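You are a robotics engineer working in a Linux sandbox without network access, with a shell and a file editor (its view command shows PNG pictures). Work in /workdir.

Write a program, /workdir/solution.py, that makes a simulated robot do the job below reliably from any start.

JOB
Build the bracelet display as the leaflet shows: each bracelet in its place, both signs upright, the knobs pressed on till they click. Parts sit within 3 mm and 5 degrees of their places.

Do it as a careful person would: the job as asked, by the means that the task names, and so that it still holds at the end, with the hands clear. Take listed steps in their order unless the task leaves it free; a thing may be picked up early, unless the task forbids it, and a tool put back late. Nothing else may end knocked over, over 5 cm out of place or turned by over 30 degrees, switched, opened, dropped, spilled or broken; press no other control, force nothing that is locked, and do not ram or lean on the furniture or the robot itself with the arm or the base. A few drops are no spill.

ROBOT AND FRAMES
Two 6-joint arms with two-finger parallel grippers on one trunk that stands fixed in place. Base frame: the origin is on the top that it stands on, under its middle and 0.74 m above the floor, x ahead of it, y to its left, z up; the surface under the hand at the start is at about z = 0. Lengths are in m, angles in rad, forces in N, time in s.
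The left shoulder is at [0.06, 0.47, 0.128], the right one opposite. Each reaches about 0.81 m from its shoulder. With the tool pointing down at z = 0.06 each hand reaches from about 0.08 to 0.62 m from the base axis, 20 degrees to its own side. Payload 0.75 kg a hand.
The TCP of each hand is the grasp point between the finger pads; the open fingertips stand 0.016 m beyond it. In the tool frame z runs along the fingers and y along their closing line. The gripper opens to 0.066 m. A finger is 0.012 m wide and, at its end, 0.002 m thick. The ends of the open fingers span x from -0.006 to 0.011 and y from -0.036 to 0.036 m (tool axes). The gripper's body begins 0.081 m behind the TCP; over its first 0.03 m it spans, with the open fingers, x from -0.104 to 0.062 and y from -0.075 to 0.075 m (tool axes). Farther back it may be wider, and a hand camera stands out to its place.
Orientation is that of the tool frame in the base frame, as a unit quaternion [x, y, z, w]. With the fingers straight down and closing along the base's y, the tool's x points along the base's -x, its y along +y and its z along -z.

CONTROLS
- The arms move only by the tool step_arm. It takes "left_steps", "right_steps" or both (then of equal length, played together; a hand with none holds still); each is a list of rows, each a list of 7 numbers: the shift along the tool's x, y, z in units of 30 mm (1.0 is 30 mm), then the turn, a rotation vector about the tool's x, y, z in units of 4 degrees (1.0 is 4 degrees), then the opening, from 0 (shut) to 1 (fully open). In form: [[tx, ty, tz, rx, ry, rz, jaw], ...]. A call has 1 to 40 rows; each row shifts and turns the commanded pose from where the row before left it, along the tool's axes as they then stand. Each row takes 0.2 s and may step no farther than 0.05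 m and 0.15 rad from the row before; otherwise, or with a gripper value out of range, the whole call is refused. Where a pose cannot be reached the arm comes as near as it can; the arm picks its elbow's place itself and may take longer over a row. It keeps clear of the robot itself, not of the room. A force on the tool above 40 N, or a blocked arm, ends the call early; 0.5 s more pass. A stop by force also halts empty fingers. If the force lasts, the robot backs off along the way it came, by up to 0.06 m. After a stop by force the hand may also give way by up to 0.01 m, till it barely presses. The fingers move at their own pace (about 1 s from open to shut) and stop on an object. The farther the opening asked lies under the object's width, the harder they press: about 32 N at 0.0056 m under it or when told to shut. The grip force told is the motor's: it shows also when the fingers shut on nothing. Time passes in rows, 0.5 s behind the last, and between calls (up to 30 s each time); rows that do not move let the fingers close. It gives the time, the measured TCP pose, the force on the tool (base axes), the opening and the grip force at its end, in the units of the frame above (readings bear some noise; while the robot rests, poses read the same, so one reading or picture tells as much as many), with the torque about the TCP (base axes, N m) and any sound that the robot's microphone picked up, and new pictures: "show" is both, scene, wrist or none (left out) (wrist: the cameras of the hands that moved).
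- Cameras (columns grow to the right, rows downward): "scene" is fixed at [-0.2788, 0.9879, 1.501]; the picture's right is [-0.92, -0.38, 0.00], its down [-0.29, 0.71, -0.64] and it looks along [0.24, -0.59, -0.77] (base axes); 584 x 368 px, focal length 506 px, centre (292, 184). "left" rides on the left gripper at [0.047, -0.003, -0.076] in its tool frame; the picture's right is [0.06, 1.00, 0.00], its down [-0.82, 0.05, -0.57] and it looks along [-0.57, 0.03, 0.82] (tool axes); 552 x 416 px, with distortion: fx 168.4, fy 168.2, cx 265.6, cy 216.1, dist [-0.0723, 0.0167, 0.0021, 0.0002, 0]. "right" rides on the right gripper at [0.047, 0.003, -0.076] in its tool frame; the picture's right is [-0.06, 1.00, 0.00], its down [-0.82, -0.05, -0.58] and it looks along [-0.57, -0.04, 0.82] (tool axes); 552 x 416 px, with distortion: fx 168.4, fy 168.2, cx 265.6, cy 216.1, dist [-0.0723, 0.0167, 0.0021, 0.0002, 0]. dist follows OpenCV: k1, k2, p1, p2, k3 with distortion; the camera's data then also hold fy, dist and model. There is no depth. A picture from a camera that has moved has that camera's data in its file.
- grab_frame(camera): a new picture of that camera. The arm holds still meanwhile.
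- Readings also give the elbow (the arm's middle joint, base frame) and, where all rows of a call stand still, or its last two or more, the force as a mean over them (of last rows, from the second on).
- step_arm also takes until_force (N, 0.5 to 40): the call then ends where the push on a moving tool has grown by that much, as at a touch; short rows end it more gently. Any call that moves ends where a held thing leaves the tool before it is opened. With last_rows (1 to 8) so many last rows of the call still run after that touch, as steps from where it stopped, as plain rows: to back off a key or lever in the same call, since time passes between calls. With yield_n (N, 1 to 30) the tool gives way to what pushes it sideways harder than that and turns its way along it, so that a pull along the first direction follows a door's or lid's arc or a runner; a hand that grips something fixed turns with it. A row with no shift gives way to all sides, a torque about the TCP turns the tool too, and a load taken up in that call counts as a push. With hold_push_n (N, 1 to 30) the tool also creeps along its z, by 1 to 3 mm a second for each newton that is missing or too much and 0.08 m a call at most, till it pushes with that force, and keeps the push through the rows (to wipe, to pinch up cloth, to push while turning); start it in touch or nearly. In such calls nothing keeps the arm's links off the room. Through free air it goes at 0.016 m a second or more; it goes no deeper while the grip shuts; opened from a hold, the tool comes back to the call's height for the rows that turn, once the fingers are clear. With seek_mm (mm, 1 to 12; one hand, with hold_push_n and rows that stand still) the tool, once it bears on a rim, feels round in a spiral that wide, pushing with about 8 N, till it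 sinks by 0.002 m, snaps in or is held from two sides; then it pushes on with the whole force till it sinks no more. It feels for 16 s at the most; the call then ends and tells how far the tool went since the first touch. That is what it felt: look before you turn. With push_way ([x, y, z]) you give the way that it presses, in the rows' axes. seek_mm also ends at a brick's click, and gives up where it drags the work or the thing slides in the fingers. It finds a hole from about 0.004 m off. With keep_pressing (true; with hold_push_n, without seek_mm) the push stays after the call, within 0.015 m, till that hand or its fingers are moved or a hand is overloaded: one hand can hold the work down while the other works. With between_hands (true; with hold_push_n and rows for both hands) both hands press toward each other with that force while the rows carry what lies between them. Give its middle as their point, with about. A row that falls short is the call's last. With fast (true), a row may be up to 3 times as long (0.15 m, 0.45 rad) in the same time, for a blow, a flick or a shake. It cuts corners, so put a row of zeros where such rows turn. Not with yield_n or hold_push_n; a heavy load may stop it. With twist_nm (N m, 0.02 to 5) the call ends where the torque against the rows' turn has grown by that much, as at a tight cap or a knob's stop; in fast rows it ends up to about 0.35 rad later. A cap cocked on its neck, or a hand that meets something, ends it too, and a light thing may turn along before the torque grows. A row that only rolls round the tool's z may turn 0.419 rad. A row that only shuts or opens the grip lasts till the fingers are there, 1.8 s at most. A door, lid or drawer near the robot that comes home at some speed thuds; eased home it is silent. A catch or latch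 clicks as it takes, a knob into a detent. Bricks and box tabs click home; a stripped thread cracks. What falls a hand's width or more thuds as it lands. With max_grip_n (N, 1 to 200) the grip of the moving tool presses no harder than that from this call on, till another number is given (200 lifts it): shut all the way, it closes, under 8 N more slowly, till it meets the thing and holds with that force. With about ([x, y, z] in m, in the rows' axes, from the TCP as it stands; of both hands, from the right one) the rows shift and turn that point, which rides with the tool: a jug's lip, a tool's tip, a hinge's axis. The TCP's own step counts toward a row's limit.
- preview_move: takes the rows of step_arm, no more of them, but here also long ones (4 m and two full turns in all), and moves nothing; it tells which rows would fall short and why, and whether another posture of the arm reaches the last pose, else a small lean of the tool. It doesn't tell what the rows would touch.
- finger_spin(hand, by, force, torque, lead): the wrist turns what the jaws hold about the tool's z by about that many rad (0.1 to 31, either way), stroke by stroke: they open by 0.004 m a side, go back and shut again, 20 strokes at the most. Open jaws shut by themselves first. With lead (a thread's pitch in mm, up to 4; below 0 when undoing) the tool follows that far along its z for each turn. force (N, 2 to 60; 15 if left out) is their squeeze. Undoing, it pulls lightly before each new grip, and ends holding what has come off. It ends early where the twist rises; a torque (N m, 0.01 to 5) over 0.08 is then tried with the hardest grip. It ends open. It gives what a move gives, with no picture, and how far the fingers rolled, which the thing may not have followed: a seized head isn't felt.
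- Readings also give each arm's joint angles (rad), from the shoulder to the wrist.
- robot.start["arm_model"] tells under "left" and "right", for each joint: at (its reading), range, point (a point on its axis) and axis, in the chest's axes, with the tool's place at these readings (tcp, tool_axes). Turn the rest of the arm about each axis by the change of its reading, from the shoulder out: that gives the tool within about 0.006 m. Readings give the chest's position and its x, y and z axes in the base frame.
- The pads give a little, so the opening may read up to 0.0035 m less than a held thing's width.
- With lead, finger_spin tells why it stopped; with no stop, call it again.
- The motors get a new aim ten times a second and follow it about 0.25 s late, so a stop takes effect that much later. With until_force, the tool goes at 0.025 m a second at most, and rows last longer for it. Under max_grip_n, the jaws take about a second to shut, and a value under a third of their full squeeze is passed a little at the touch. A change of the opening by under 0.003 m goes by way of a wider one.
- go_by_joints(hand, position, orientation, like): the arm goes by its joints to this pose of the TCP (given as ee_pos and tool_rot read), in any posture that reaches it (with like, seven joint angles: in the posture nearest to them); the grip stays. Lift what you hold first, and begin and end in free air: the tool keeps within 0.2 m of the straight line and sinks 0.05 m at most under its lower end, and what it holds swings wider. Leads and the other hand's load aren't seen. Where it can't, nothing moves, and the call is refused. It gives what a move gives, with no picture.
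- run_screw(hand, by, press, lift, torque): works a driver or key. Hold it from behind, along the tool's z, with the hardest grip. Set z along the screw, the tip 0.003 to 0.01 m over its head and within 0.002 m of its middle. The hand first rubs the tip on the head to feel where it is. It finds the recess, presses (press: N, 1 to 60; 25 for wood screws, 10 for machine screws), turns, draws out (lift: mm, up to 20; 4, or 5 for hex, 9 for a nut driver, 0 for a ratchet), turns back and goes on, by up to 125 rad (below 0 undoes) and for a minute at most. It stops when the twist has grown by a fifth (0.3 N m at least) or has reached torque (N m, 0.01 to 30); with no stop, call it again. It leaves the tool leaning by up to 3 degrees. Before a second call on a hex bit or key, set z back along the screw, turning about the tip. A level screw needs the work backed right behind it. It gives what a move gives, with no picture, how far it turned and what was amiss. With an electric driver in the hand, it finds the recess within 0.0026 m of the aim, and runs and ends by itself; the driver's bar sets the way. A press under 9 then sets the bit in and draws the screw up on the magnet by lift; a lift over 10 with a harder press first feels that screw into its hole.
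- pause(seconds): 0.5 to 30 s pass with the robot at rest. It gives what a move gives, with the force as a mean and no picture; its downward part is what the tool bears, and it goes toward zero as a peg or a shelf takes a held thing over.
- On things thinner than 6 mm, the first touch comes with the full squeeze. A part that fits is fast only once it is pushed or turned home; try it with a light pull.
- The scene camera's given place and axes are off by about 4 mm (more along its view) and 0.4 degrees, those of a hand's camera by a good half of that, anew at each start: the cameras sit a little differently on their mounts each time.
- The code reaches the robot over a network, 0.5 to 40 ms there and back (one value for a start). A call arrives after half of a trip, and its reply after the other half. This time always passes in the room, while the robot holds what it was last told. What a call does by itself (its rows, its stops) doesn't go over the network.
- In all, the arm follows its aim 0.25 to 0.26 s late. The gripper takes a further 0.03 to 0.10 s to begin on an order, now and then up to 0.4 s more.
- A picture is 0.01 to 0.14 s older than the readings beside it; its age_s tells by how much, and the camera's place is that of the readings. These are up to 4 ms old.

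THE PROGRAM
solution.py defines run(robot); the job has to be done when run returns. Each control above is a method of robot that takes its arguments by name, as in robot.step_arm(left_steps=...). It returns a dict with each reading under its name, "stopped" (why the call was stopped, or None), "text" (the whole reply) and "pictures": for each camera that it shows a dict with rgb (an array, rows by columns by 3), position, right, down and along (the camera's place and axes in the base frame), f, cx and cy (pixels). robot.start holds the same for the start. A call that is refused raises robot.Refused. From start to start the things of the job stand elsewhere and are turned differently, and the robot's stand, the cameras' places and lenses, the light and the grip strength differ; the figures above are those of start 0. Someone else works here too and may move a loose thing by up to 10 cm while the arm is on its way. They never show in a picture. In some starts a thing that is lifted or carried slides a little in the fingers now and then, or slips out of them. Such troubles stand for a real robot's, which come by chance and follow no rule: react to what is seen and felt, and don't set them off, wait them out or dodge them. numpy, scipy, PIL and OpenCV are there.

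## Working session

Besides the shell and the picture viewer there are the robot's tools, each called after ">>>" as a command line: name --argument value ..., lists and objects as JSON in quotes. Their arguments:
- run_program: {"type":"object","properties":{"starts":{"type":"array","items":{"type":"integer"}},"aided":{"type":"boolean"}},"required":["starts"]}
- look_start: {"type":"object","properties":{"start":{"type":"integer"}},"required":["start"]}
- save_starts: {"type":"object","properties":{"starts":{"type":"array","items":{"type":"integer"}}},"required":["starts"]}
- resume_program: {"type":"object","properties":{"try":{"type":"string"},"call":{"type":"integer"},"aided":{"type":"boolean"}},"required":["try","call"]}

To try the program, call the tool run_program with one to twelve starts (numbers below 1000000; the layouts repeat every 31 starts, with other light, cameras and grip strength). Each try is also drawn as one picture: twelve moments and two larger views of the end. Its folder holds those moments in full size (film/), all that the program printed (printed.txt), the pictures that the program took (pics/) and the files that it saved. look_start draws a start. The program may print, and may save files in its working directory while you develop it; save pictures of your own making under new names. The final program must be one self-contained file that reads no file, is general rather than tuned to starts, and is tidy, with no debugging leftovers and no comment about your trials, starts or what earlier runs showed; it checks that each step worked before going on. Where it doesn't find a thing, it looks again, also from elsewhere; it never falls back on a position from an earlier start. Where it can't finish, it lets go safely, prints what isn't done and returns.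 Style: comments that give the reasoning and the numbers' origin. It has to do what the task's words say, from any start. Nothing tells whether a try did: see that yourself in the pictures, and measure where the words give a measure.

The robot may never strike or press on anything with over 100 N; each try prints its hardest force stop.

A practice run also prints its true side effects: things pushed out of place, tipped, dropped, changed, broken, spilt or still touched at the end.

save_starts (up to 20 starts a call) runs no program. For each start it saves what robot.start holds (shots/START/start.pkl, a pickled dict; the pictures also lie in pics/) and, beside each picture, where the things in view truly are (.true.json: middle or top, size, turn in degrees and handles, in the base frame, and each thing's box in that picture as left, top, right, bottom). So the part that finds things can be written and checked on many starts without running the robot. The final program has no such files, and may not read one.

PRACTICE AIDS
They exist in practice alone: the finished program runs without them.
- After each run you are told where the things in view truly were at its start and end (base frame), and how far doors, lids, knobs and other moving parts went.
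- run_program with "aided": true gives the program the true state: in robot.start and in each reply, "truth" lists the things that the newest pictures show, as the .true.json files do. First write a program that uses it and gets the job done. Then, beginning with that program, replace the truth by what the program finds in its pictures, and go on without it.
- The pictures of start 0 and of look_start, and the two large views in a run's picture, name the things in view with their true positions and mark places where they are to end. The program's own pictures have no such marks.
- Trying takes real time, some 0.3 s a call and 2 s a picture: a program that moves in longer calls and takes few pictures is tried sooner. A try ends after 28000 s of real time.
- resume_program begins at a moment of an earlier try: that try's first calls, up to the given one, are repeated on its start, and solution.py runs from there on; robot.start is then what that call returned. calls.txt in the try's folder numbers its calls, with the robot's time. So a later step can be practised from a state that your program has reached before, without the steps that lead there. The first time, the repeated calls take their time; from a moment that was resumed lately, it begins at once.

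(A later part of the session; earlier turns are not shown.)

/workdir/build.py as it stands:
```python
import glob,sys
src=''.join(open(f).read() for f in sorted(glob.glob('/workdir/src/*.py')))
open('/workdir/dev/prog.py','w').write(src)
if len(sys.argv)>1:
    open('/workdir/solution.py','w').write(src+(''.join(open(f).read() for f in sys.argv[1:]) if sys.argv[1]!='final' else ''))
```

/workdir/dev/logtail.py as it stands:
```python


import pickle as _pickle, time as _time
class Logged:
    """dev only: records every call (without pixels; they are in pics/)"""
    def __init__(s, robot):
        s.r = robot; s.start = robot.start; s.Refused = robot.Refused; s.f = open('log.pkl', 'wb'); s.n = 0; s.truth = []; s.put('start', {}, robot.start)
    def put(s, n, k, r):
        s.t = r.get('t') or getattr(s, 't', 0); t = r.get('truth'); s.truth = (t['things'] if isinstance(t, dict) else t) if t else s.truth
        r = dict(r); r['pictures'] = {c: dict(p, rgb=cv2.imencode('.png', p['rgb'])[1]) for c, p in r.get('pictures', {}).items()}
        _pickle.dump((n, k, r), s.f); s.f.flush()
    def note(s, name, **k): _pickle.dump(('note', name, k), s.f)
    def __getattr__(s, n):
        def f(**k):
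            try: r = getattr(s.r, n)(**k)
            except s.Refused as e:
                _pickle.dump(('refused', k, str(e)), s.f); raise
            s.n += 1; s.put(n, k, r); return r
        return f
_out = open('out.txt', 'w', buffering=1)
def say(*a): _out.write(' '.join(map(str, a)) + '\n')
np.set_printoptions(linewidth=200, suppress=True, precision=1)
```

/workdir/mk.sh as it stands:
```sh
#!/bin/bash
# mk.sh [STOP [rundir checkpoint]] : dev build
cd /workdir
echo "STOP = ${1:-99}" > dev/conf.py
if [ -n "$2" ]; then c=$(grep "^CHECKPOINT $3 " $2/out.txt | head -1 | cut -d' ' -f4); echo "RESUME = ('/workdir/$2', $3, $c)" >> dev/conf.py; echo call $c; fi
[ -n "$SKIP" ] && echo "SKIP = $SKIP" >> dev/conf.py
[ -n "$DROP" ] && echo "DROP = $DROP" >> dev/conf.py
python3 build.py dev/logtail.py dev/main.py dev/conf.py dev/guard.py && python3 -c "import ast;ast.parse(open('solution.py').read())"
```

```bash
cd /workdir && cat dev/main.py dev/guard.py dev/sum.sh; wc -l dev/logtail.py
```

```text
# dev harness: logging by wrapping, checkpoints, truth comparison, overlays
RESUME = None
STOP = 99
SKIP = ()
_st = {'k': 0, 'n0': 0}
_print = print
def print(*a): say('!!', *a)
def _v(x): return '[' + ' '.join('%.1f' % v for v in np.ravel(x)) + ']'
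def _d(d): return _v(d[:3] * 1e3) + _v(d[3:] / DEG)
def _overlay(what, thing, pose, views):
    k = _st['k'] = _st['k'] + 1; ims = []
    for view in views:
        im = cv2.resize(view.rgb[..., ::-1].copy(), None, fx=2, fy=2, interpolation=cv2.INTER_CUBIC)
        for pieces, _ in thing.faces:
            for p in view.outline(pieces, pose, view.hidden)[1]: cv2.circle(im, tuple(np.rint((p * 2 + .5) * 16).astype(int)), 12, (0, 255, 0), -1, cv2.LINE_AA, 4)
        ims.append(im)
    cv2.imwrite('o%03d_%s_%s.jpg' % (k, what, thing.name.split()[0]), np.hstack(ims), [1, 85])
    job = _st['job']
    _st['rb'].note('dev', what=what, thing=thing.name, pose=pose, k=k, n=len(views), side=view.arm.side, offsets=view.arm.offsets, mount=view.arm.mount,
                   things=[(t.pose, t.mounted) for t in job.world.things], held=view.arm.held)
    return k
def _truth(thing, pose):
    t = _st['rb'].truth; b = [x for x in t if x['name'] == 'display base']
    if b: _st['b'] = b[0]
    ts = [x for x in t if x['name'] == thing.name]
    if not ts or 'b' not in _st: return ''
    b = _st['b']; M = _st['job'].base.pose @ inverse(flat(b['centre'][0], b['centre'][1], (b['yaw'] + 90) * DEG))
    h = np.vstack(thing.hull()); c = apply(pose, (h.min(0) + h.max(0)) / 2)
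    x = min(ts, key=lambda x: np.linalg.norm(apply(M, np.array(x['centre'])) - c))
    yaw = wrap(heading(M) + x['yaw'] * DEG - heading(pose))
    return ' T%s' % _v((apply(M, np.array(x['centre'])) - c) * 1e3) + ('' if isinstance(thing, (Roll, Knob)) else 'y%.0f' % ((yaw if isinstance(thing, Bracelet) else wrap(2 * yaw) / 2) / DEG)) + ('t%d' % x['tilt'] if x['tilt'] else '')
def _wrap(cls, name):
    def deco(f):
        old = getattr(cls, name) if cls else globals()[name]
        new = lambda *a, **k: f(old, *a, **k)
        setattr(cls, name, new) if cls else globals().__setitem__(name, new)
    return deco
def _measure(old, self, views, pose, others, reach, spreads=None):
    p, s = old(self, views, pose, others, reach, spreads)
    if spreads and not isinstance(self, Base):
        what = 'base' if isinstance(self, Base) else 'last' if spreads == [SNUG] else 'look'
        k = _overlay(what, self, p, views)
        say(' %s#%d %.2f' % (what, k, s), _d(difference(p, pose)) + (_truth(self, p) if what == 'look' else ''))
    return p, s
_wrap(Thing, 'measure')(_measure); _wrap(Bracelet, 'measure')(_measure)
@_wrap(Job, 'see_base')
def _(old, job, views):
    b = job.base.pose; F = globals()['Fit']; fits = []
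    globals()['Fit'] = lambda *a, **k: fits.append(F(*a, **k)) or fits[-1]
    try: r = old(job, views)
    finally: globals()['Fit'] = F
    k = _overlay('base', job.base, job.base.pose, views); d = difference(job.base.pose, flat(*b[:2, 3], heading(b)))
    say(' base#%d' % k, '/'.join('%.2f' % f.support for f in fits), _v(d[:3] * 1e3)); return r
def _held(old, self, view, held, others, lifted):
    _st['s'] = None; F = globals()['Fit']; fits = []
    globals()['Fit'] = lambda *a, **k: fits.append(F(*a, **k)) or fits[-1]
    try: p = old(self, view, held, others, lifted)
    finally: globals()['Fit'] = F
    k = _overlay('held', self, view.tool @ p, [view]); s = fits[0].support if fits else _st['s']
    near = np.linalg.norm((view.tool @ p - _st['job'].base.pose)[:2, 3]) < .09
    say(' held#%d' % k, '%.2f' % s if s else '', '' if lifted else 'w%.1f' % (view.opening * 1e3), _d(difference(p, held)) + (_truth(self, view.tool @ p) if near else '')); return p
for _c in (Part, Bracelet, Knob): _wrap(_c, 'measure_held')(_held)
del _c
@_wrap(Braid, 'follow')
def _(old, *a):
    r = old(*a); _st['s'] = r[1]; return r
@_wrap(Arm, 'settle')
def _(old, *a, **k):
    e = old(*a, **k)
    if np.hypot(*e[:2]) > .7e-3 or abs(e[2]) > 1.5e-3: say(' settle', _v(e * 1e3))
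    return e
@_wrap(Job, 'feel_down')
def _(old, job, arm, goal):
    hs = []; f = arm.follow
    def g(path, **k):
        f(path, **k); hs.append(('o' if len(path) > 1 else '') + '%.0f' % (job.height(arm, goal) * 1e3))
    arm.follow = g
    try: return old(job, arm, goal)
    finally: del arm.follow; say(' feel', *hs)
@_wrap(Job, 'release')
def _(old, job, move, goal):
    arm = move.arm; say(' release', _v((arm.tool() @ arm.held - goal)[:3, 3] * 1e3), *arm.heard); arm.heard.clear(); return old(job, move, goal)
@_wrap(None, 'plan')
def _(old, world, part, base):
    m = old(world, part, base)
    say('%s c%d %s g%d y%.0f l%.0f $%.1f %s' % (part.name.split()[0], _st['rb'].n + _st['n0'], m.arm.side[0], (part.grips + [m.grip]).index(m.grip), YAWS[m.index[0]] / DEG, m.grip.leans[m.index[1]], m.cost, '' if m.final else 'relay%s t%.0f' % (_v(m.goal[:2, 3] * 1e3), tilt(m.goal) / DEG))); return m
@_wrap(Job, 'find')
def _(old, job, thing, *a, **k):
    r = old(job, thing, *a, **k)
    if _st.get('begun') or not r: say('!! find', thing.name, r and _v(thing.pose[:3, 3] * 1e3) + _truth(thing, thing.pose))
    return r
@_wrap(Job, 'begin')
def _(old, job):
    if not RESUME:
        _st['job'] = job; old(job)
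        say('begin', [job.calibration.pictures(a) for a in job.arms], len(job.calibration.places))
    else:
        u = _pickle.Unpickler(open('%s/ck%02d.pkl' % RESUME[:2], 'rb')); u.persistent_load = lambda k: globals()[k]
        job.__dict__.update(u.load().__dict__); job.robot = rb = _st['rb']; _st['job'] = job; _st['n0'] = RESUME[2]; job.share_out = lambda: 0
        for a in job.arms: a.robot = rb; a.take(rb.start)
        for p, q in zip(job.parts, parts_in_order()):
            if not p.mounted: p.__dict__.update({k: v for k, v in q.__dict__.items() if k != 'pose'})
    _st['begun'] = True
@_wrap(Job, 'mount')
def _(old, job, part):
    n = job.parts.index(part)
    if n >= STOP or n in SKIP or part.mounted: return
    checkpoint(job, _st['rb'], n); old(job, part)
DROP = ()
@_wrap(Job, 'deliver')
def _(old, job, move):
    arm, part = move.arm, move.arm.part; n = job.parts.index(part)
    if n in DROP and not getattr(part, 'dropped', 0):      # fault injection
        part.dropped = 1; rng = np.random.default_rng(int(abs(job.base.pose[0, 3]) * 1e6) + n)
        a, b = arm.tool(), shift(z=part.depth + 20 * MM) @ job.base.pose @ move.goal @ inverse(arm.held)
        for _ in range(30):
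            f = rng.uniform(0, .8); at = nudged(a, difference(b, a) * f); yaw = rng.uniform(0, 6.3)
            at = nudged(at, np.r_[0, 0, .01, .7 * np.cos(yaw), .7 * np.sin(yaw), 0]); at[2, 3] = max(a[2, 3], min(at[2, 3], .13))
            if job.world.cost(arm, at[None], arm.opening, [part])[0] < 1:
                job.travel(arm, at); arm.grip(66 * MM, 3); arm.grip(0, 3); say('!! DROP', part.name, '%.1f' % f, _v(at[:3, 3] * 1e3)); raise Interrupted('injected drop')
    return old(job, move)
def checkpoint(job, rb, n):
    keep = job.robot; job.robot = None; so = job.__dict__.pop('share_out', 0)
    for a in job.arms: a.robot = None; a.reply = None
    ev = job.calibration.evidence; job.calibration.evidence = []
    with open('ck%02d.pkl' % n, 'wb') as f:
        p = _pickle.Pickler(f); names = {id(v): k for k, v in globals().items() if isinstance(v, type) and v.__module__ == __name__}
        p.persistent_id = lambda o: names.get(id(o)); p.dump(job)
    job.robot = keep; job.calibration.evidence = ev
    for a in job.arms: a.robot = keep
    say('CHECKPOINT', n, 'call', rb.n + _st['n0'], 't', rb.t, 'cpu %.0f' % _time.process_time())
@_wrap(None, 'run')
def _(old, robot):
    rb = _st['rb'] = Logged(robot)
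    try: old(rb)
    finally:
        _st['t'] = rb.t; r = rb.grab_frame(camera='scene'); say('END t', _st.get('t'), 'cpu %.0f' % _time.process_time())

        say('VERDICT', verdict(rb.truth))
def verdict(t):
    b = [x for x in t if x['name'] == 'display base']
    if not b: return 'no truth'
    B = flat(b[0]['centre'][0], b[0]['centre'][1], (b[0]['yaw'] + 90) * DEG); out = []
    for p in parts_in_order():
        G = B @ p.place; ts = [x for x in t if x['name'] == p.name]
        if not ts: out.append(p.name[:4] + '?'); continue
        x = min(ts, key=lambda x: np.linalg.norm(x['centre'][:2] - G[:2, 3]))
        c = np.array(x['centre']); yaw = x['yaw'] * DEG
        if isinstance(p, Bracelet): c[:2] -= 0.003 * np.array([np.cos(yaw), np.sin(yaw)])
        dy = wrap((yaw - heading(G)) * len(p.turns)) / len(p.turns) / DEG * (len(p.turns) < 24)
        out.append('%s %.1f/%.0f/%.0f/%d' % (p.name[:4], np.linalg.norm(c[:2] - G[:2, 3]) * 1e3, (x['foot_top_z'][0] - G[2, 3]) * 1e3, dy, x['tilt']))
    return ' '.join(out)

_run = run
def run(robot):
    import traceback
    try: _run(robot)
    except Exception as e:
        say(traceback.format_exc()); _print('EXC', repr(e)[:100])
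#!/bin/bash
# short summary of runs: troubles, carries per part, verdict
for r in "$@"; do echo "== $r $(grep -h '^END' $r/out.txt) carries: $(grep -v '^ \|^CHECK\|^!!\|^END\|^VERD\|^begin' $r/out.txt | cut -c1-2 | uniq -c | awk '{printf "%s%s ", $2, $1}')"
grep '^!!\|Error\|Traceback' $r/out.txt | grep -v 'is built\|find .* False' | cut -c1-110 | uniq -c | sed 's/^ *1 //' | head -${N:-8}
grep -h VERDICT $r/out.txt | python3 -c "
import sys,re
for l in sys.stdin:
    it=re.findall(r'(\w+) +(\S+)/(\S+)/(\S+)/(\S+)',l); bad=[x for x in it if (float(x[1])**2+float(x[2])**2)**.5>2.4 or abs(float(x[3]))>3 or float(x[4])>1]
    print('   rings',*[x[1] for x in it[2:8]],'| flagged:',*['%s %s/%s/%s/%s'%x for x in bad[:4]],re.findall(r'\w+\?',l) or '')"
done
22 dev/logtail.py
```

```bash
cd /workdir && SKIP='[2,3,4,5,6,7]' DROP='[0,1,9,10]' ./mk.sh 11 && wc -l solution.py
```

```text
2021 solution.py
```

>>> run_program --starts '[47]' --aided true

```text
start 47: the program ran to its end; ended at 574 s after 389 calls; force stops 0; side effects: none; picture: runs/029_start47/film.png
truly, at the start (base frame, m): display base middle [0.344, -0.094, 0.022], turned -90.0 degrees; display roll middle [0.39, 0.181, 0.049], turned -175.0 degrees; display roll middle [0.476, -0.055, 0.049], turned 32.0 degrees; purple bracelet middle [0.14, -0.284, 0.009], turned 3.0 degrees; teal bracelet middle [0.383, 0.096, 0.009], turned 154.0 degrees; pink bracelet middle [0.406, -0.342, 0.009], turned 10.0 degrees; yellow bracelet middle [0.551, 0.213, 0.009], turned 167.0 degrees; white bracelet middle [0.207, 0.229, 0.009], turned -133.0 degrees; grey bracelet middle [0.086, -0.121, 0.009], turned -1.0 degrees; top bar middle [0.185, 0.066, 0.01], turned -148.0 degrees; header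 sign middle [0.292, -0.363, 0.035], turned -79.0 degrees; price sign middle [0.233, -0.374, 0.03], turned -79.0 degrees; brass knob middle [0.328, 0.175, 0.011], turned -153.0 degrees; brass knob middle [0.467, 0.044, 0.011], turned -77.0 degrees; bar rest middle [0.21, -0.08, 0.006], turned -90.0 degrees; hand crank middle [0.404, 0.32, 0.031], turned -180.0 degrees
truly, at the end (base frame, m): display base middle [0.344, -0.094, 0.022], turned -90.0 degrees; display roll middle [0.358, -0.032, 0.071], turned 55.0 degrees; display roll middle [0.358, -0.156, 0.071], turned -128.0 degrees; purple bracelet middle [0.14, -0.284, 0.009], turned 3.0 degrees; teal bracelet middle [0.383, 0.097, 0.009], turned 154.0 degrees; pink bracelet middle [0.406, -0.342, 0.009], turned 10.0 degrees; yellow bracelet middle [0.551, 0.213, 0.009], turned 167.0 degrees; white bracelet middle [0.207, 0.229, 0.009], turned -133.0 degrees; grey bracelet middle [0.086, -0.121, 0.009], turned -1.0 degrees; top bar middle [0.358, -0.094, 0.11], turned -90.0 degrees; header sign middle [0.292, -0.363, 0.035], turned -79.0 degrees; price sign middle [0.233, -0.374, 0.03], turned -79.0 degrees; brass knob middle [0.202, -0.032, 0.011], turned 52.0 degrees; brass knob middle [0.467, 0.044, 0.011], turned -77.0 degrees; cover plate middle [0.26, 0.397, 0.013], turned -90.0 degrees; sign holder middle [0.263, -0.369, 0.01], turned -79.0 degrees
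```

```bash
cd /workdir && cut -c1-120 runs/029_start47/out.txt | grep -v '^ base\|^ settle' | tail -70
```

```text
 release [-0.6 -0.5 0.9]
display c218 r g1 y0 l51 $0.3 relay[200.0 -200.0] t0
 look#27 0.91 [-3.2 -1.6 0.6][-0.0 0.0 0.4] T[-0.1 0.3 -1.5]t90
 last#28 0.91 [0.3 0.1 0.5][0.0 -0.0 -0.0]
 held#29 0.82 w34.7 [-0.0 -0.3 0.3][0.1 -0.6 -0.3]
 held#30 0.81  [0.0 -0.0 -0.1][-0.1 -0.1 -0.1]
 held#31 0.83  [0.1 0.1 -0.2][-0.1 0.4 -0.0]
 release [1.0 2.5 1.0]
display c241 r g0 y0 l24 $0.0 
 look#32 1.00 [2.5 1.9 1.2][0.2 0.4 8.2] T[-0.9 -1.1 -1.5]
 last#33 0.97 [-0.1 0.1 0.3][0.0 0.2 0.3]
 held#34 0.89 w34.5 [2.0 -0.4 -0.7][0.1 1.8 -0.5]
 held#35 0.89  [-0.0 -0.0 0.2][0.0 -0.1 -0.1]
 held#36 0.87  [0.3 -0.0 -0.2][-0.1 0.6 -0.0] T[-1.5 -0.2 -0.4]t2
 feel 22 18 14 11 8 4
 release [0.4 -0.6 1.0]
 look#39 0.99 [0.7 -1.1 -0.3][0.1 0.2 0.1] T[-1.0 0.1 0.9]
CHECKPOINT 8 call 277 t 392.5 cpu 42
top c277 r g0 y180 l0 $0.3 
 look#40 0.91 [-0.5 -1.0 0.0][-7.5 -4.8 0.3] T[0.9 -0.0 -0.9]y0
 last#41 0.92 [0.6 0.1 0.0][-0.0 0.1 0.0]
 held#42 0.94 w12.4 [0.2 -0.3 -1.0][0.2 -0.4 0.1]
 held#43 0.95  [0.0 -0.0 -0.4][0.3 0.1 -0.0]
 held#44 0.70  [-0.1 0.0 -0.4][0.2 0.4 -0.1] T[-0.3 1.1 -0.9]y-0t1
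 feel 18 14 11 8 7 o5
 release [0.7 0.2 4.3]
 look#47 0.71 [0.5 -0.3 0.6][0.3 -0.1 0.3] T[-0.5 0.4 -0.3]y-0
CHECKPOINT 9 call 319 t 441.8 cpu 45
brass c319 l g0 y30 l-36 $0.3 
 look#48 1.00 [-1.4 2.3 0.1][-0.0 0.1 -1.5] T[-0.5 -0.7 1.4]
 last#49 1.00 [0.1 -0.1 -0.0][-0.0 0.0 -0.1]
 held#50  w21.1 [0.3 -0.1 0.2][-0.0 -0.0 0.0]
 held#51   [0.0 0.0 0.0][0.0 0.0 0.0]
!! DROP brass knob 0.4 [339.9 97.9 106.9]
!! brass knob: injected drop
!! find brass knob [199.7 -33.2 21.0] T[-0.2 0.2 0.9]t180
brass c344 r g1 y0 l-39 $inf relay[120.0 0.0] t0
!! brass knob: no grasp is in reach and clear
!! find brass knob False
!! find brass knob [200.5 -32.1 21.3] T[-1.0 -0.9 0.5]t180
brass c351 r g1 y0 l-39 $inf relay[120.0 0.0] t0
!! brass knob: no grasp is in reach and clear
!! find brass knob False
!! find brass knob [200.4 -32.1 21.0] T[-0.9 -0.9 0.9]t180
brass c357 r g1 y0 l-39 $inf relay[120.0 0.0] t0
!! brass knob: no grasp is in reach and clear
!! find brass knob False
!! find brass knob [200.8 -32.3 21.1] T[-1.3 -0.8 0.7]t180
brass c363 r g1 y0 l-39 $inf relay[120.0 0.0] t0
!! brass knob: no grasp is in reach and clear
!! find brass knob False
!! find brass knob [200.9 -32.4 21.2] T[-1.4 -0.6 0.6]t180
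brass c369 r g1 y0 l-39 $inf relay[120.0 0.0] t0
!! brass knob: no grasp is in reach and clear
!! find brass knob False
!! find brass knob [201.0 -32.2 21.4] T[-1.5 -0.9 0.4]t180
brass c375 r g1 y0 l-39 $inf relay[120.0 0.0] t0
!! brass knob: no grasp is in reach and clear
!! find brass knob False
!! find brass knob [200.6 -32.3 21.4] T[-1.1 -0.7 0.4]t180
brass c381 r g1 y0 l-39 $inf relay[120.0 0.0] t0
!! brass knob: no grasp is in reach and clear
!! find brass knob False
!! find brass knob [200.4 -32.3 21.5] T[-0.9 -0.8 0.3]t180
brass c387 r g1 y0 l-39 $inf relay[120.0 0.0] t0
!! brass knob: no grasp is in reach and clear
!! Giving up: the brass knob won't go into its place.
!! Not done: purple bracelet, teal bracelet, pink bracelet, yellow bracelet, white bracelet, grey bracelet, brass knob, 
END t 573.5 cpu 71
VERDICT disp 0.0/0/-0/0 disp 0.0/0/0/0 purp 335.3/-22/158/0 teal 253.2/-22/-1/0 pink 313.8/-40/-170/0 yell 417.2/-40/-13
```

```bash
cd /workdir && cut -c1-120 runs/029_start47/out.txt | grep -v '^ base\|^ settle' | head -42; cat dev/t74.py
```

```text
begin [8, 8] 1
CHECKPOINT 0 call 44 t 86.0 cpu 21
display c44 l g0 y285 l24 $0.1 
 look#1 0.99 [-0.0 0.6 1.1][0.2 0.0 -2.4] T[-0.2 -1.0 -1.1]
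 last#2 0.96 [0.1 0.1 0.1][0.1 -0.0 -0.2]
 held#3 0.91 w34.4 [0.6 0.4 -0.3][-0.4 1.2 0.3]
 held#4 0.86  [-0.0 -0.1 0.2][0.0 -0.2 -0.1]
!! DROP display roll 0.6 [365.4 56.7 137.8]
!! display roll: injected drop
!! find display roll False
!! find display roll False
!! find display roll False
!! find display roll False
!! find display roll [371.0 104.9 18.9] T[-2.0 -2.4 12.0]t97
display c93 l g1 y15 l65 $0.8 relay[100.0 140.0] t0
 look#5 0.50 [-5.8 -9.9 1.3][0.1 0.0 -4.2] T[0.6 5.8 10.7]t97
 last#6 0.54 [-0.0 1.1 0.1][-0.0 -0.0 -0.2]
 held#7 0.36 w32.6 [0.0 0.0 0.0][0.0 0.0 0.0]
 held#8 0.46  [4.1 0.9 -17.6][-0.3 15.2 0.5]
 held#9 0.54  [-0.7 0.3 1.9][0.3 -2.9 0.0]
 release [-1.0 -1.7 0.7]
display c122 l g0 y270 l24 $0.1 
 look#10 1.00 [-1.5 -3.5 0.4][0.3 -0.1 -4.9] T[0.2 -0.5 0.1]
 last#11 1.00 [0.2 0.1 0.2][0.1 -0.1 -0.0]
 held#12 0.88 w34.7 [0.4 -0.0 -0.5][-0.0 0.9 -0.1]
 held#13 0.87  [0.4 0.0 -0.3][-0.0 0.5 0.0]
 held#14 0.87  [0.3 -0.0 0.4][0.0 0.0 0.0] T[0.7 0.0 0.4]t1
 feel 23 23 o17 14 9 5
 release [0.4 -0.3 1.2]
 look#17 0.99 [-0.2 0.2 -0.3][0.2 0.1 0.3] T[0.1 0.5 1.3]
CHECKPOINT 1 call 162 t 256.2 cpu 34
display c162 r g0 y45 l24 $0.1 
 look#18 0.99 [-0.4 0.4 -0.5][-0.0 0.4 2.9] T[-1.0 -0.5 0.7]
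 last#19 1.00 [-0.3 0.1 0.2][-0.1 0.1 0.1]
 held#20 0.88 w34.4 [-0.5 -0.1 -0.3][-0.1 0.9 -0.2]
 held#21 0.92  [-0.1 -0.1 0.1][0.0 -0.2 -0.0]
!! DROP display roll 0.5 [408.0 -112.1 134.0]
!! display roll: injected drop
!! find display roll [502.8 -144.6 17.3] T[1.1 1.0 0.2]t90
display c195 r g1 y165 l-90 $7.8 relay[167.1 -181.0] t90
 look#22 0.94 [1.1 2.2 -0.7][-0.1 0.0 0.0] T[0.1 -1.3 1.0]t90
 last#23 0.89 [0.2 -0.6 -0.3][-0.0 0.0 -0.0]
# tipping planner on random lying poses
from t26 import *
rng=np.random.default_rng(0)
for k in map(int,sys.argv[1:]):
    e=world(k); B=e.base.pose; s='%2d'%k
    for n in (0,9):
        for p in e.parts[:n]: p.pose=B@p.place
        p=e.parts[n]
        for trial in range(5):
            p.pose=flat(0,0); spots=list(e.world.free_spots(p,p.lying,25)); p.pose=flat(*spots[rng.integers(len(spots))],rng.uniform(0,6.3))@(p.lying if trial<4 or n==0 else shift(z=.021)@turn(0,np.pi)); s+=' |'+p.name[:1]; t=time.time()
            for _ in range(3):
                m=plan(e.world,p,B); s+=f" {m.arm.side[0]}{m.grip.leans[m.index[1]]}:{m.cost:.0f}"; p.pose=m.goal
                if not p.fallen() or m.cost==np.inf: break
    print(s,'%.1fs'%(time.time()-t))
```

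```bash
cd /workdir && cat src/30_arm.py
```

```text
# ------------------------------------------------------------------ an arm

class Interrupted(Exception):
    """A step can't go on as it was planned."""


class Arm:
    """Kinematics and motion. Joint angles are as the motors read them; poses are the true ones."""

    JOINTS = [0, 1, 3, 4, 5, 6]      # the third of the seven listed joints does not move
    COUNT = 0.0015                   # rad: one step of an encoder
    GIVE = np.array([4, 3.5, 3.5, 14, 14, 14]) / 1000      # rad per N m, from how far the joints sag under the arm's weight

    def __init__(self, robot, side):
        self.robot, self.side = robot, side
        start = robot.start
        model = start["arm_model"][side]
        points = np.array(model["point"])
        self.shoulder = points[1] + start["chest position"]
        upper = points[3] - points[1]
        self.upper, self.fore = np.linalg.norm(upper), np.linalg.norm(points[5] - points[3])
        self.hand = np.linalg.norm(model["tcp"] - points[5])
        self.sign = np.where([1, 0, 0, 1, 0, 1], np.sign(model["axis"][0][2]), 1.0)      # the left arm is mirrored
        waist = self.sign[0] * model["at"][0]
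        self.crook = np.arctan2(upper[:2] @ [np.cos(waist), np.sin(waist)], upper[2]) - model["at"][1]
        self.limits = np.array(model["range"])[self.JOINTS]
        self.offsets = np.zeros(6)      # true angles less read ones; calibration finds them
        self.heard = []
        self.take(start)
        # The task's figures for the camera's mount; calibration refines it.
        self.given_mount = shift(47 * MM, 2.9 * MM * self.sign[0], -75.4 * MM)
        self.given_mount[:3, :3] = Rotation.from_matrix(np.array(
            [[-0.06, -0.817, -0.5736], [0.9982, -0.049, -0.0348], [0, -0.5746, 0.8184]])
            * np.outer([1, self.sign[0], 1], [self.sign[0], 1, 1])).as_matrix()
        self.mount = self.given_mount
        self.aim = self.command = self.joints
        self.command_known = False
        self.way = np.ones(6)           # which way each joint was last driven; 0: it is to stay where it is
        self.learnt = np.zeros((2, 6))  # what the lag has beyond the usual, for each way
        self.jaw, self.parked = 1.0, False
        self.part = self.held = None    # what is in the fingers, and its pose in the tool's axes

    def take(self, reply):
        self.reply = reply
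        joints = np.array(reply[self.side + "_joint angles"])[self.JOINTS]
        # The tool's pose is told more finely than the angles (0.1 mm against 1.5 mrad), so it is used to refine them.
        pose = shift(*reply[self.side + "_ee_pos"])
        pose[:3, :3] = Rotation.from_quat(reply[self.side + "_tool_rot"]).as_matrix()
        gaps = difference(self.forward(joints + 1e-6 * np.eye(7, 6, -1)), pose) / np.repeat([0.1 * MM, 0.7e-3], 3)
        slopes = (gaps[1:] - gaps[0]) / 1e-6
        self.joints = joints - np.linalg.solve(slopes @ slopes.T + np.eye(6) / 1.5e-3 ** 2, slopes @ gaps[0])
        self.opening = reply[self.side + "_grip_width"]
        self.heard += [reply["heard"]] if "heard" in reply else []

    def forward(self, angles):
        q = np.moveaxis(angles * self.sign, -1, 0)
        return (shift(*self.shoulder) @ turn(2, q[0]) @ turn(1, q[1] + self.crook) @ shift(z=self.upper)
                @ turn(1, q[2] - self.crook) @ shift(z=self.fore)
                @ turn(2, q[3]) @ turn(1, q[4]) @ turn(2, q[5]) @ shift(z=self.hand))

    def tool(self, joints=None):
        return self.forward((self.joints if joints is None else joints) + self.offsets)

    def balls(self, joints, opening, load=None):
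        """Balls round the hand with its load (given in tool axes), and round the forearm and the upper arm."""
        finger = FINGER_BALLS + [0, opening / 2, 0, 0]
        tool = self.tool(joints)
        hand = moved(tool, np.vstack([finger, finger * [1, -1, 1, 1], PALM_BALLS] + ([] if load is None else [load])))
        elbow = apply(shift(*self.shoulder) @ turn(2, self.sign[0] * joints[..., 0]) @ turn(1, joints[..., 1] + self.crook), self.upper * UP)
        wrist = apply(tool, -self.hand * UP)
        links = [np.insert(a + share * (b - a), 3, 0.04, -1) for a, b in ((wrist, elbow), (elbow, self.shoulder)) for share in (0.2, 0.4, 0.6, 0.8, 1)]
        return hand, np.stack(links[:5], -2), np.stack(links[5:], -2)

    def solve(self, pose):
        """Joints (elbow up) for the pose(s), and the room left to the nearest limit in rad; below 0: out of reach."""
        wrist = pose[..., :3, 3] - self.hand * pose[..., :3, 2] - self.shoulder
        waist, radius = np.arctan2(wrist[..., 1], wrist[..., 0]), np.hypot(wrist[..., 0], wrist[..., 1])
        cosine = ((wrist ** 2).sum(-1) - self.upper ** 2 - self.fore ** 2) / (2 * self.upper * self.fore)
        bend = np.arccos(np.clip(cosine, -1, 1))
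        rise = np.arctan2(radius, wrist[..., 2]) - np.arctan2(self.fore * np.sin(bend), self.upper + self.fore * np.cos(bend))
        rest = turn(1, -rise - bend) @ turn(2, -waist) @ pose
        joints = self.sign * np.stack([waist, rise - self.crook, bend + self.crook, np.arctan2(rest[..., 1, 2], rest[..., 0, 2]),
                                       np.arccos(np.clip(rest[..., 2, 2], -1, 1)), np.arctan2(rest[..., 2, 1], -rest[..., 2, 0])], -1)
        joints = joints - self.offsets
        room = np.minimum(joints - self.limits[:, 0], self.limits[:, 1] - joints).min(-1) - 0.06      # 0.06: the largest lag
        # A nearly straight elbow or wrist turns small moves into wide swings.
        room = np.minimum(room, np.minimum((np.where(cosine < 1, bend, 1 - cosine) - 0.4) / 3, joints[..., 4] - 0.3))
        return joints, np.minimum(room, 1.9 - np.abs(joints[..., 3]))

    def raised(self, joints, height, inwards=0.0):
        """The posture with the tool that much higher; drawn in towards the shoulder as far as is asked, or needed."""
        tool = self.tool(joints)
        for back in np.arange(inwards, 0.2, 0.02):
            found, room = self.solve(shift(*(height * UP - back * unit(tool[:3, 3] - self.shoulder) * [1, 1, 0])) @ tool)
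            if room > -0.05 and np.abs(found - joints).max() < 1.5:
                return found
        return joints

    def lag(self, joints, way):
        """How far a command has to lead the joints that are driven this way: sag and friction, as measured in free air."""
        radius = self.upper * np.sin(joints[1] + self.crook) + self.fore * np.sin(joints[1] + joints[2])
        sag = np.array([0, -49 * radius, -5, 0, 0, 0])
        friction = np.array([3, 11 + 17 * radius, 9, 3, 3, 3.5])
        return (sag + way * friction) / 1000 + (self.learnt * [1 + way, 1 - way]).sum(0) / 2

    def rows_to(self, command):
        """The rows that take the commanded pose to these joint angles."""
        for count in itertools.count(int(np.abs(command - self.command).sum() / 0.3) + 1):
            poses = self.forward(np.linspace(self.command, command, count + 1))
            steps = inverse(poses[:-1]) @ poses[1:]
            shifts, turns = steps[:, :3, 3], Rotation.from_matrix(steps[:, :3, :3]).as_rotvec()
            if np.linalg.norm(shifts, axis=1).max() < 0.045 and np.linalg.norm(turns, axis=1).max() < 0.14:      # a row's limits
                break
        rows = np.c_[shifts / 0.03, turns / (4 * DEG), np.full(count, self.jaw)].tolist()
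        self.command = command
        return rows

    def send(self, rows, **options):
        for first in range(0, len(rows), 40):
            last_part = first + 40 >= len(rows)
            self.take(self.robot.step_arm(**{self.side + "_steps": rows[first:first + 40]}, **(options if last_part else {})))
            if self.reply["stopped"] or "short" in self.reply["text"]:
                self.lose_command()
                raise Interrupted(self.reply["stopped"] or "a pose was not reached")

    def lose_command(self):
        """The robot has moved the commanded pose by itself: guess it, until anchor() sets it anew."""
        self.command = self.joints + (self.lag(self.joints, self.way) + self.lag(self.joints, -self.way)) / 2
        self.command_known = False

    def anchor(self):
        """Rows are relative; go_by_joints is absolute, so it makes the commanded pose known. Free air only."""
        if not self.command_known:
            pose = self.forward(self.command)
            try:
                self.take(self.robot.go_by_joints(hand=self.side, position=pose[:3, 3].tolist(), like=np.insert(self.command, 2, 0).tolist(),
                                                  orientation=Rotation.from_matrix(pose[:3, :3]).as_quat().tolist()))
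                self.command_known = not self.reply["stopped"]
            except self.robot.Refused:
                pass

    def follow(self, path, still=0, **options):
        """Drive through these joint angles, each joint led by its lag."""
        rows, last, self.aim = [], self.joints, path[-1]
        for joints in path:
            moving = np.abs(joints - last) > self.COUNT
            self.way = np.where(moving, np.sign(joints - last), self.way)
            last = np.where(moving, joints, last)
            rows += self.rows_to(joints + self.lag(joints, self.way))
        self.send(rows + [[0.0] * 6 + [float(self.jaw)]] * still, **options)

    def line(self, pose, step=0.02, start=None):
        """Joints along the straight line to the pose."""
        start = self.tool() if start is None else start
        way = difference(pose, start)
        count = int(max(np.linalg.norm(way[:3]) / step, np.linalg.norm(way[3:]) / 0.12)) + 1
        joints, room = self.solve(np.array([nudged(start, way * k / count) for k in range(1, count + 1)]))
        if room.min() < -0.05 or np.abs(np.diff(joints, axis=0)).max(initial=0) > 1:
            raise Interrupted("a pose is out of reach")
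        return joints

    def rise(self, height):
        """Straight up, as far as the arm reaches."""
        for step in np.diff(np.linspace(0, height, int(height / 0.04) + 2)):
            self.follow(np.linspace(self.joints, self.raised(self.joints, step), 4)[1:])

    def settle(self, pose, point=TIP):
        """Come to rest with this point of the tool within 0.5 mm of its place, and 1.5 mm of its height; gives the error left.

        What is left in free air is lag that wasn't allowed for, and is learnt; not so if the tool stays too high: that is a touch.
        """
        before, held_up = self.learnt.copy(), 0
        for _ in range(12):
            self.learnt = np.clip(self.learnt + 0.5 * np.array([self.way > 0, self.way < 0]) * (self.aim - self.joints), -0.015, 0.015)
            error = apply(self.tool(), point) - apply(pose, point)
            held_up = held_up + 1 if error[2] > 1.5 * MM else 0
            off = np.hypot(*error[:2]) if abs(error[2]) < 1.5 * MM else np.inf
            if held_up == 5:
                self.learnt = before
            if held_up == 5 or off < 0.5 * MM:
                break
            aim = self.solve(pose)[0]
            if off < 3 * MM:      # the large joints stick, and then jump by 2 mm: they are relieved, and the wrist does the rest
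                levers = (apply(self.tool(self.joints + 1e-6 * np.eye(6)[3:5]), point) - apply(self.tool(), point))[:, :2] / 1e-6
                aim[:5] = self.joints[:5] - np.r_[0, 0, 0, np.linalg.solve(levers.T, error[:2])]
                self.way = self.way * (np.abs(aim - self.joints) > self.COUNT)
            self.follow([aim])
        return error

    def press(self, pose, force):
        """Press straight down from this pose. A command that just lay lower would push outwards too, as the joints give unequally."""
        joints = self.solve(pose)[0]
        levers = (self.tool(joints) - self.tool(joints + 1e-6 * np.eye(6)))[:, 2, 3] / 1e-6
        self.way = np.where(np.abs(levers) > 0.02, np.sign(levers), self.way)
        self.send(self.rows_to(joints + self.lag(joints, self.way) + self.GIVE * levers * force))

    def grip(self, opening, still=1, **options):
        self.jaw = np.clip(opening / FULL_OPENING, 0, 1)
        self.send([[0.0] * 6 + [float(self.jaw)]] * still, **options)

    def look(self):
        return View(self.robot.grab_frame(camera=self.side)["pictures"][self.side], self)
```

```bash
cd /workdir && cat dev/ed.py && cat dev/t26.py && cat src/10_core.py
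```

```text
def sub(path, a, b):
    path='/workdir/src/'+path if not path.startswith('/') else path
    s=open(path).read(); assert s.count(a)==1,(path,s.count(a),a); open(path,'w').write(s.replace(a,b))
def cut(path, a, b, new):
    """replace from the start of a up to the start of b (None: the end)"""
    path='/workdir/src/'+path if not path.startswith('/') else path
    s=open(path).read(); i=s.index(a); j=len(s) if b is None else s.index(b,i); open(path,'w').write(s[:i]+new+s[j:])
# planner on all layouts from the truth
from off import *
from lay import layout
import os; os.chdir('/workdir')
def world(k):
    T=layout(k); st=pickle.load(open(f'shots/{k}/start.pkl','rb')); e=Job(Fake(st)); g=lambda n:[t for t in T if t['name']==n]
    b=g('display base')[0]; e.base.pose=flat(*b['centre'][:2],(b['yaw']+90)*DEG)
    for a in e.arms: a.joints=a.solve(hand_pose([0.26,0.45*np.sign(a.shoulder[1]),0.26]))[0]
    used=[]
    for p in e.parts:
        ts=[t for t in g(p.name) if not any(t is u for u in used)]
        if ts:
            t=ts[0]; used.append(t); p.pose=tpose(t)
            if isinstance(p,Bar) and t['tilt']: p.pose=tpose(t,.008)@turn(0 if t['tilt']>25 else 1,t['tilt']*DEG)
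    h,pr=e.parts[12].pose,e.parts[11].pose
    if h is not None: e.holder.pose=h@turn(2,0 if pr is None or (inverse(h)@pr)[1,3]<0 else np.pi)@inverse(Holder.SLOTS['header sign'])
    L=[t for t in T if 'leaflet' in t['name'] or 'card' in t['name']]
    e.world.clutter=cKDTree([[0,0,-1]]); e.share_out()
    return e
if __name__=='__main__':
  for k in map(int,sys.argv[1:]) if sys.argv[1:] else range(31):
    e=world(k); B=e.base.pose; s='%2d'%k
    for p in e.parts:
        s+='|'+p.name[:2]
        if p.pose is None: s+='?'; p.pose=B@p.place; continue
        try:
            for _ in range(3):
                m=plan(e.world,p,B); s+=f" {m.arm.side[0]}{chr(39)*p.grips.index(m.grip)}{m.grip.leans[m.index[1]]:.0f}"+(f":{m.cost:.0f}" if m.cost>2.5 else ''); p.pose=B@m.goal if m.fitted else m.goal
                if m.final: break
        except Interrupted as x: s+=' NONE'; p.pose=B@p.place
    print(s)
import itertools

import cv2
import numpy as np
from scipy.optimize import least_squares
from scipy.spatial import cKDTree
from scipy.spatial.transform import Rotation

cv2.setNumThreads(1)
MM = 0.001
DEG = np.pi / 180
UP = np.array([0.0, 0.0, 1.0])


# ------------------------------------------------------------------ poses (4 x 4 matrices)

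def unit(v):
    return v / np.maximum(np.linalg.norm(v, axis=-1, keepdims=True), 1e-12)


def wrap(angle):
    return (angle + np.pi) % (2 * np.pi) - np.pi


def turn(axis, angle):
    """Pose(s) turned about x, y or z (axis 0, 1, 2)."""
    angle = np.asarray(angle, float)
    pose = np.zeros(angle.shape + (4, 4))
    i, j = (axis + 1) % 3, (axis + 2) % 3
    pose[..., axis, axis] = pose[..., 3, 3] = 1
    pose[..., i, i] = pose[..., j, j] = np.cos(angle)
    pose[..., j, i] = np.sin(angle)
    pose[..., i, j] = -np.sin(angle)
    return pose


def shift(x=0.0, y=0.0, z=0.0):
    pose = np.tile(np.eye(4), np.broadcast(x, y, z).shape + (1, 1))
    pose[..., 0, 3], pose[..., 1, 3], pose[..., 2, 3] = x, y, z
    return pose


def inverse(pose):
    return np.linalg.inv(pose)


def apply(pose, points):
    """Points moved by a pose; of several poses, each moves all the points."""
    place = pose[..., :3, 3]
    return points @ np.swapaxes(pose[..., :3, :3], -1, -2) + (place[..., None, :] if np.ndim(points) > 1 and pose.ndim > 2 else place)


def nudged(pose, step):
    """The pose shifted by step[:3] and turned about its own origin by step[3:], in outer axes."""
    out = shift(*np.moveaxis(pose[..., :3, 3] + step[..., :3], -1, 0))
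    out[..., :3, :3] = Rotation.from_rotvec(step[..., 3:]).as_matrix() @ pose[..., :3, :3]
    return out


def difference(a, b):
    """The step with which nudged(b, step) is a."""
    turned = Rotation.from_matrix(a[..., :3, :3] @ np.swapaxes(b[..., :3, :3], -1, -2))
    return np.concatenate([a[..., :3, 3] - b[..., :3, 3], turned.as_rotvec()], -1)


def heading(pose):
    return np.arctan2(pose[..., 1, 0], pose[..., 0, 0])


def tilt(pose):
    return np.arccos(np.clip(pose[..., 2, 2], -1, 1))


def flat(x, y, yaw=0.0, z=0.0):
    return shift(x, y, z) @ turn(2, yaw)


def hand_pose(position, yaw=0.0, lean=0.0, roll=0.0):
    """Fingers down; with a lean they point ahead, towards the yaw, with the camera behind them."""
    return shift(*position) @ turn(2, yaw) @ turn(1, np.pi - lean) @ turn(0, roll)


# ------------------------------------------------------------------ shapes (lists of convex pieces)

def box(x, y, z):
    return np.array([(a, b, c) for a in x for b in y for c in z]) * MM


def lathe(profile, sides=32):
    """A convex body of revolution from (radius, height) pairs in mm."""
    a = np.arange(sides) * 2 * np.pi / sides
    return np.vstack([np.c_[r * np.cos(a), r * np.sin(a), np.full(sides, z)] for r, z in profile]) * MM


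def hoop(profile, count=20):
    """A ring with this convex section, cut into convex segments."""
    rim = lathe(profile, count).reshape(len(profile), count, 3)
    return [np.vstack([rim[:, k - 1], rim[:, k]]) for k in range(count)]


def rounded_box(x, y, z, radius):
    ball = unit(np.array([(a, b, c) for a in (0, 1, 2) for b in (0, 1, 2) for c in (0, 1, 2)][1:], float))
    signs = box((-1, 1), (-1, 1), (-1, 1)) / MM
    return np.vstack([corner + (ball - 1) * sign * radius * MM for corner, sign in zip(box(x, y, z), signs)])


# One finger in tool axes (mm), y counted outwards from its tip; triangulated from hand-camera pictures.
FINGER = [np.array(p) * MM for p in (
    [(-1, 0, 16), (8.5, 0, 16), (9.3, 3, 14), (-1, 3, 14), (20, 6, -38), (20, 26, -38), (-26, 7, -50), (-26, 27, -50)],
    [(x, y, z) for y in (7, 28) for x, z in ((20, -38), (28, -48), (25, -59), (20, -81), (-19, -81), (-22, -59), (-26, -50))])]
# Straight edges of a finger's outline: two ends (mm), and the way to the background.
FINGER_EDGES = [((-1.9, 0.15, 12.5), (-23.6, 6.3, -46.0), (-1, 0, 0)), ((7.5, 0, 16.2), (0, -0.2, 15.6), (0, 0, 1)),
                ((9.3, 2.9, 13.4), (16.05, 17.6, -20.3), (1, 0, 0)), ((-18.4, 7.75, -60.4), (-18.45, 7.75, -66.4), (-1, 0, 0)),
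                ((16.95, 7.5, -55.2), (5.95, 7.5, -55.2), (0, 0, 1))]
# Balls (x, y, z, radius) round a finger; and round the rail, the housing on the far side, the camera and the wrist,
# which are the task's figures, split up as the pictures show them.
FINGER_BALLS = np.array([(3.7, 1.5, 12, 4), (3, 4, 3, 6.5), (-4, 7, -9, 7.5), (7, 8, -8, 7.5), (-7, 10, -22, 10), (9, 12, -21, 10),
                         (-11, 14, -38, 13), (11, 16, -35, 13), (-14, 17, -54, 16), (17, 17, -51, 16), (0, 17, -70, 21)]) * MM
PALM_BALLS = np.array([(x, y, -98, 20) for x in (-12, 12) for y in (-58, -29, 0, 29, 58)] + [(48, 0, -88, 19), (45, 0, -115, 22)]
                      + [(x, 0, z, 32) for x in (-95, -62) for z in (-110, -130)] + [(0, 0, z, 42) for z in (-130, -165, -200)]) * MM
TIP = np.array([3.7, 0, 16]) * MM      # middle of the fingertips
FULL_OPENING = 66 * MM


def fingers(opening):
    return [(piece + [0, opening / 2, 0]) * [1, side, 1] for side in (-1, 1) for piece in FINGER]


def moved(pose, balls):
    centres = apply(pose, balls[:, :3])
    return np.concatenate([centres, np.broadcast_to(balls[:, 3:], centres.shape[:-1] + (1,))], -1)
```

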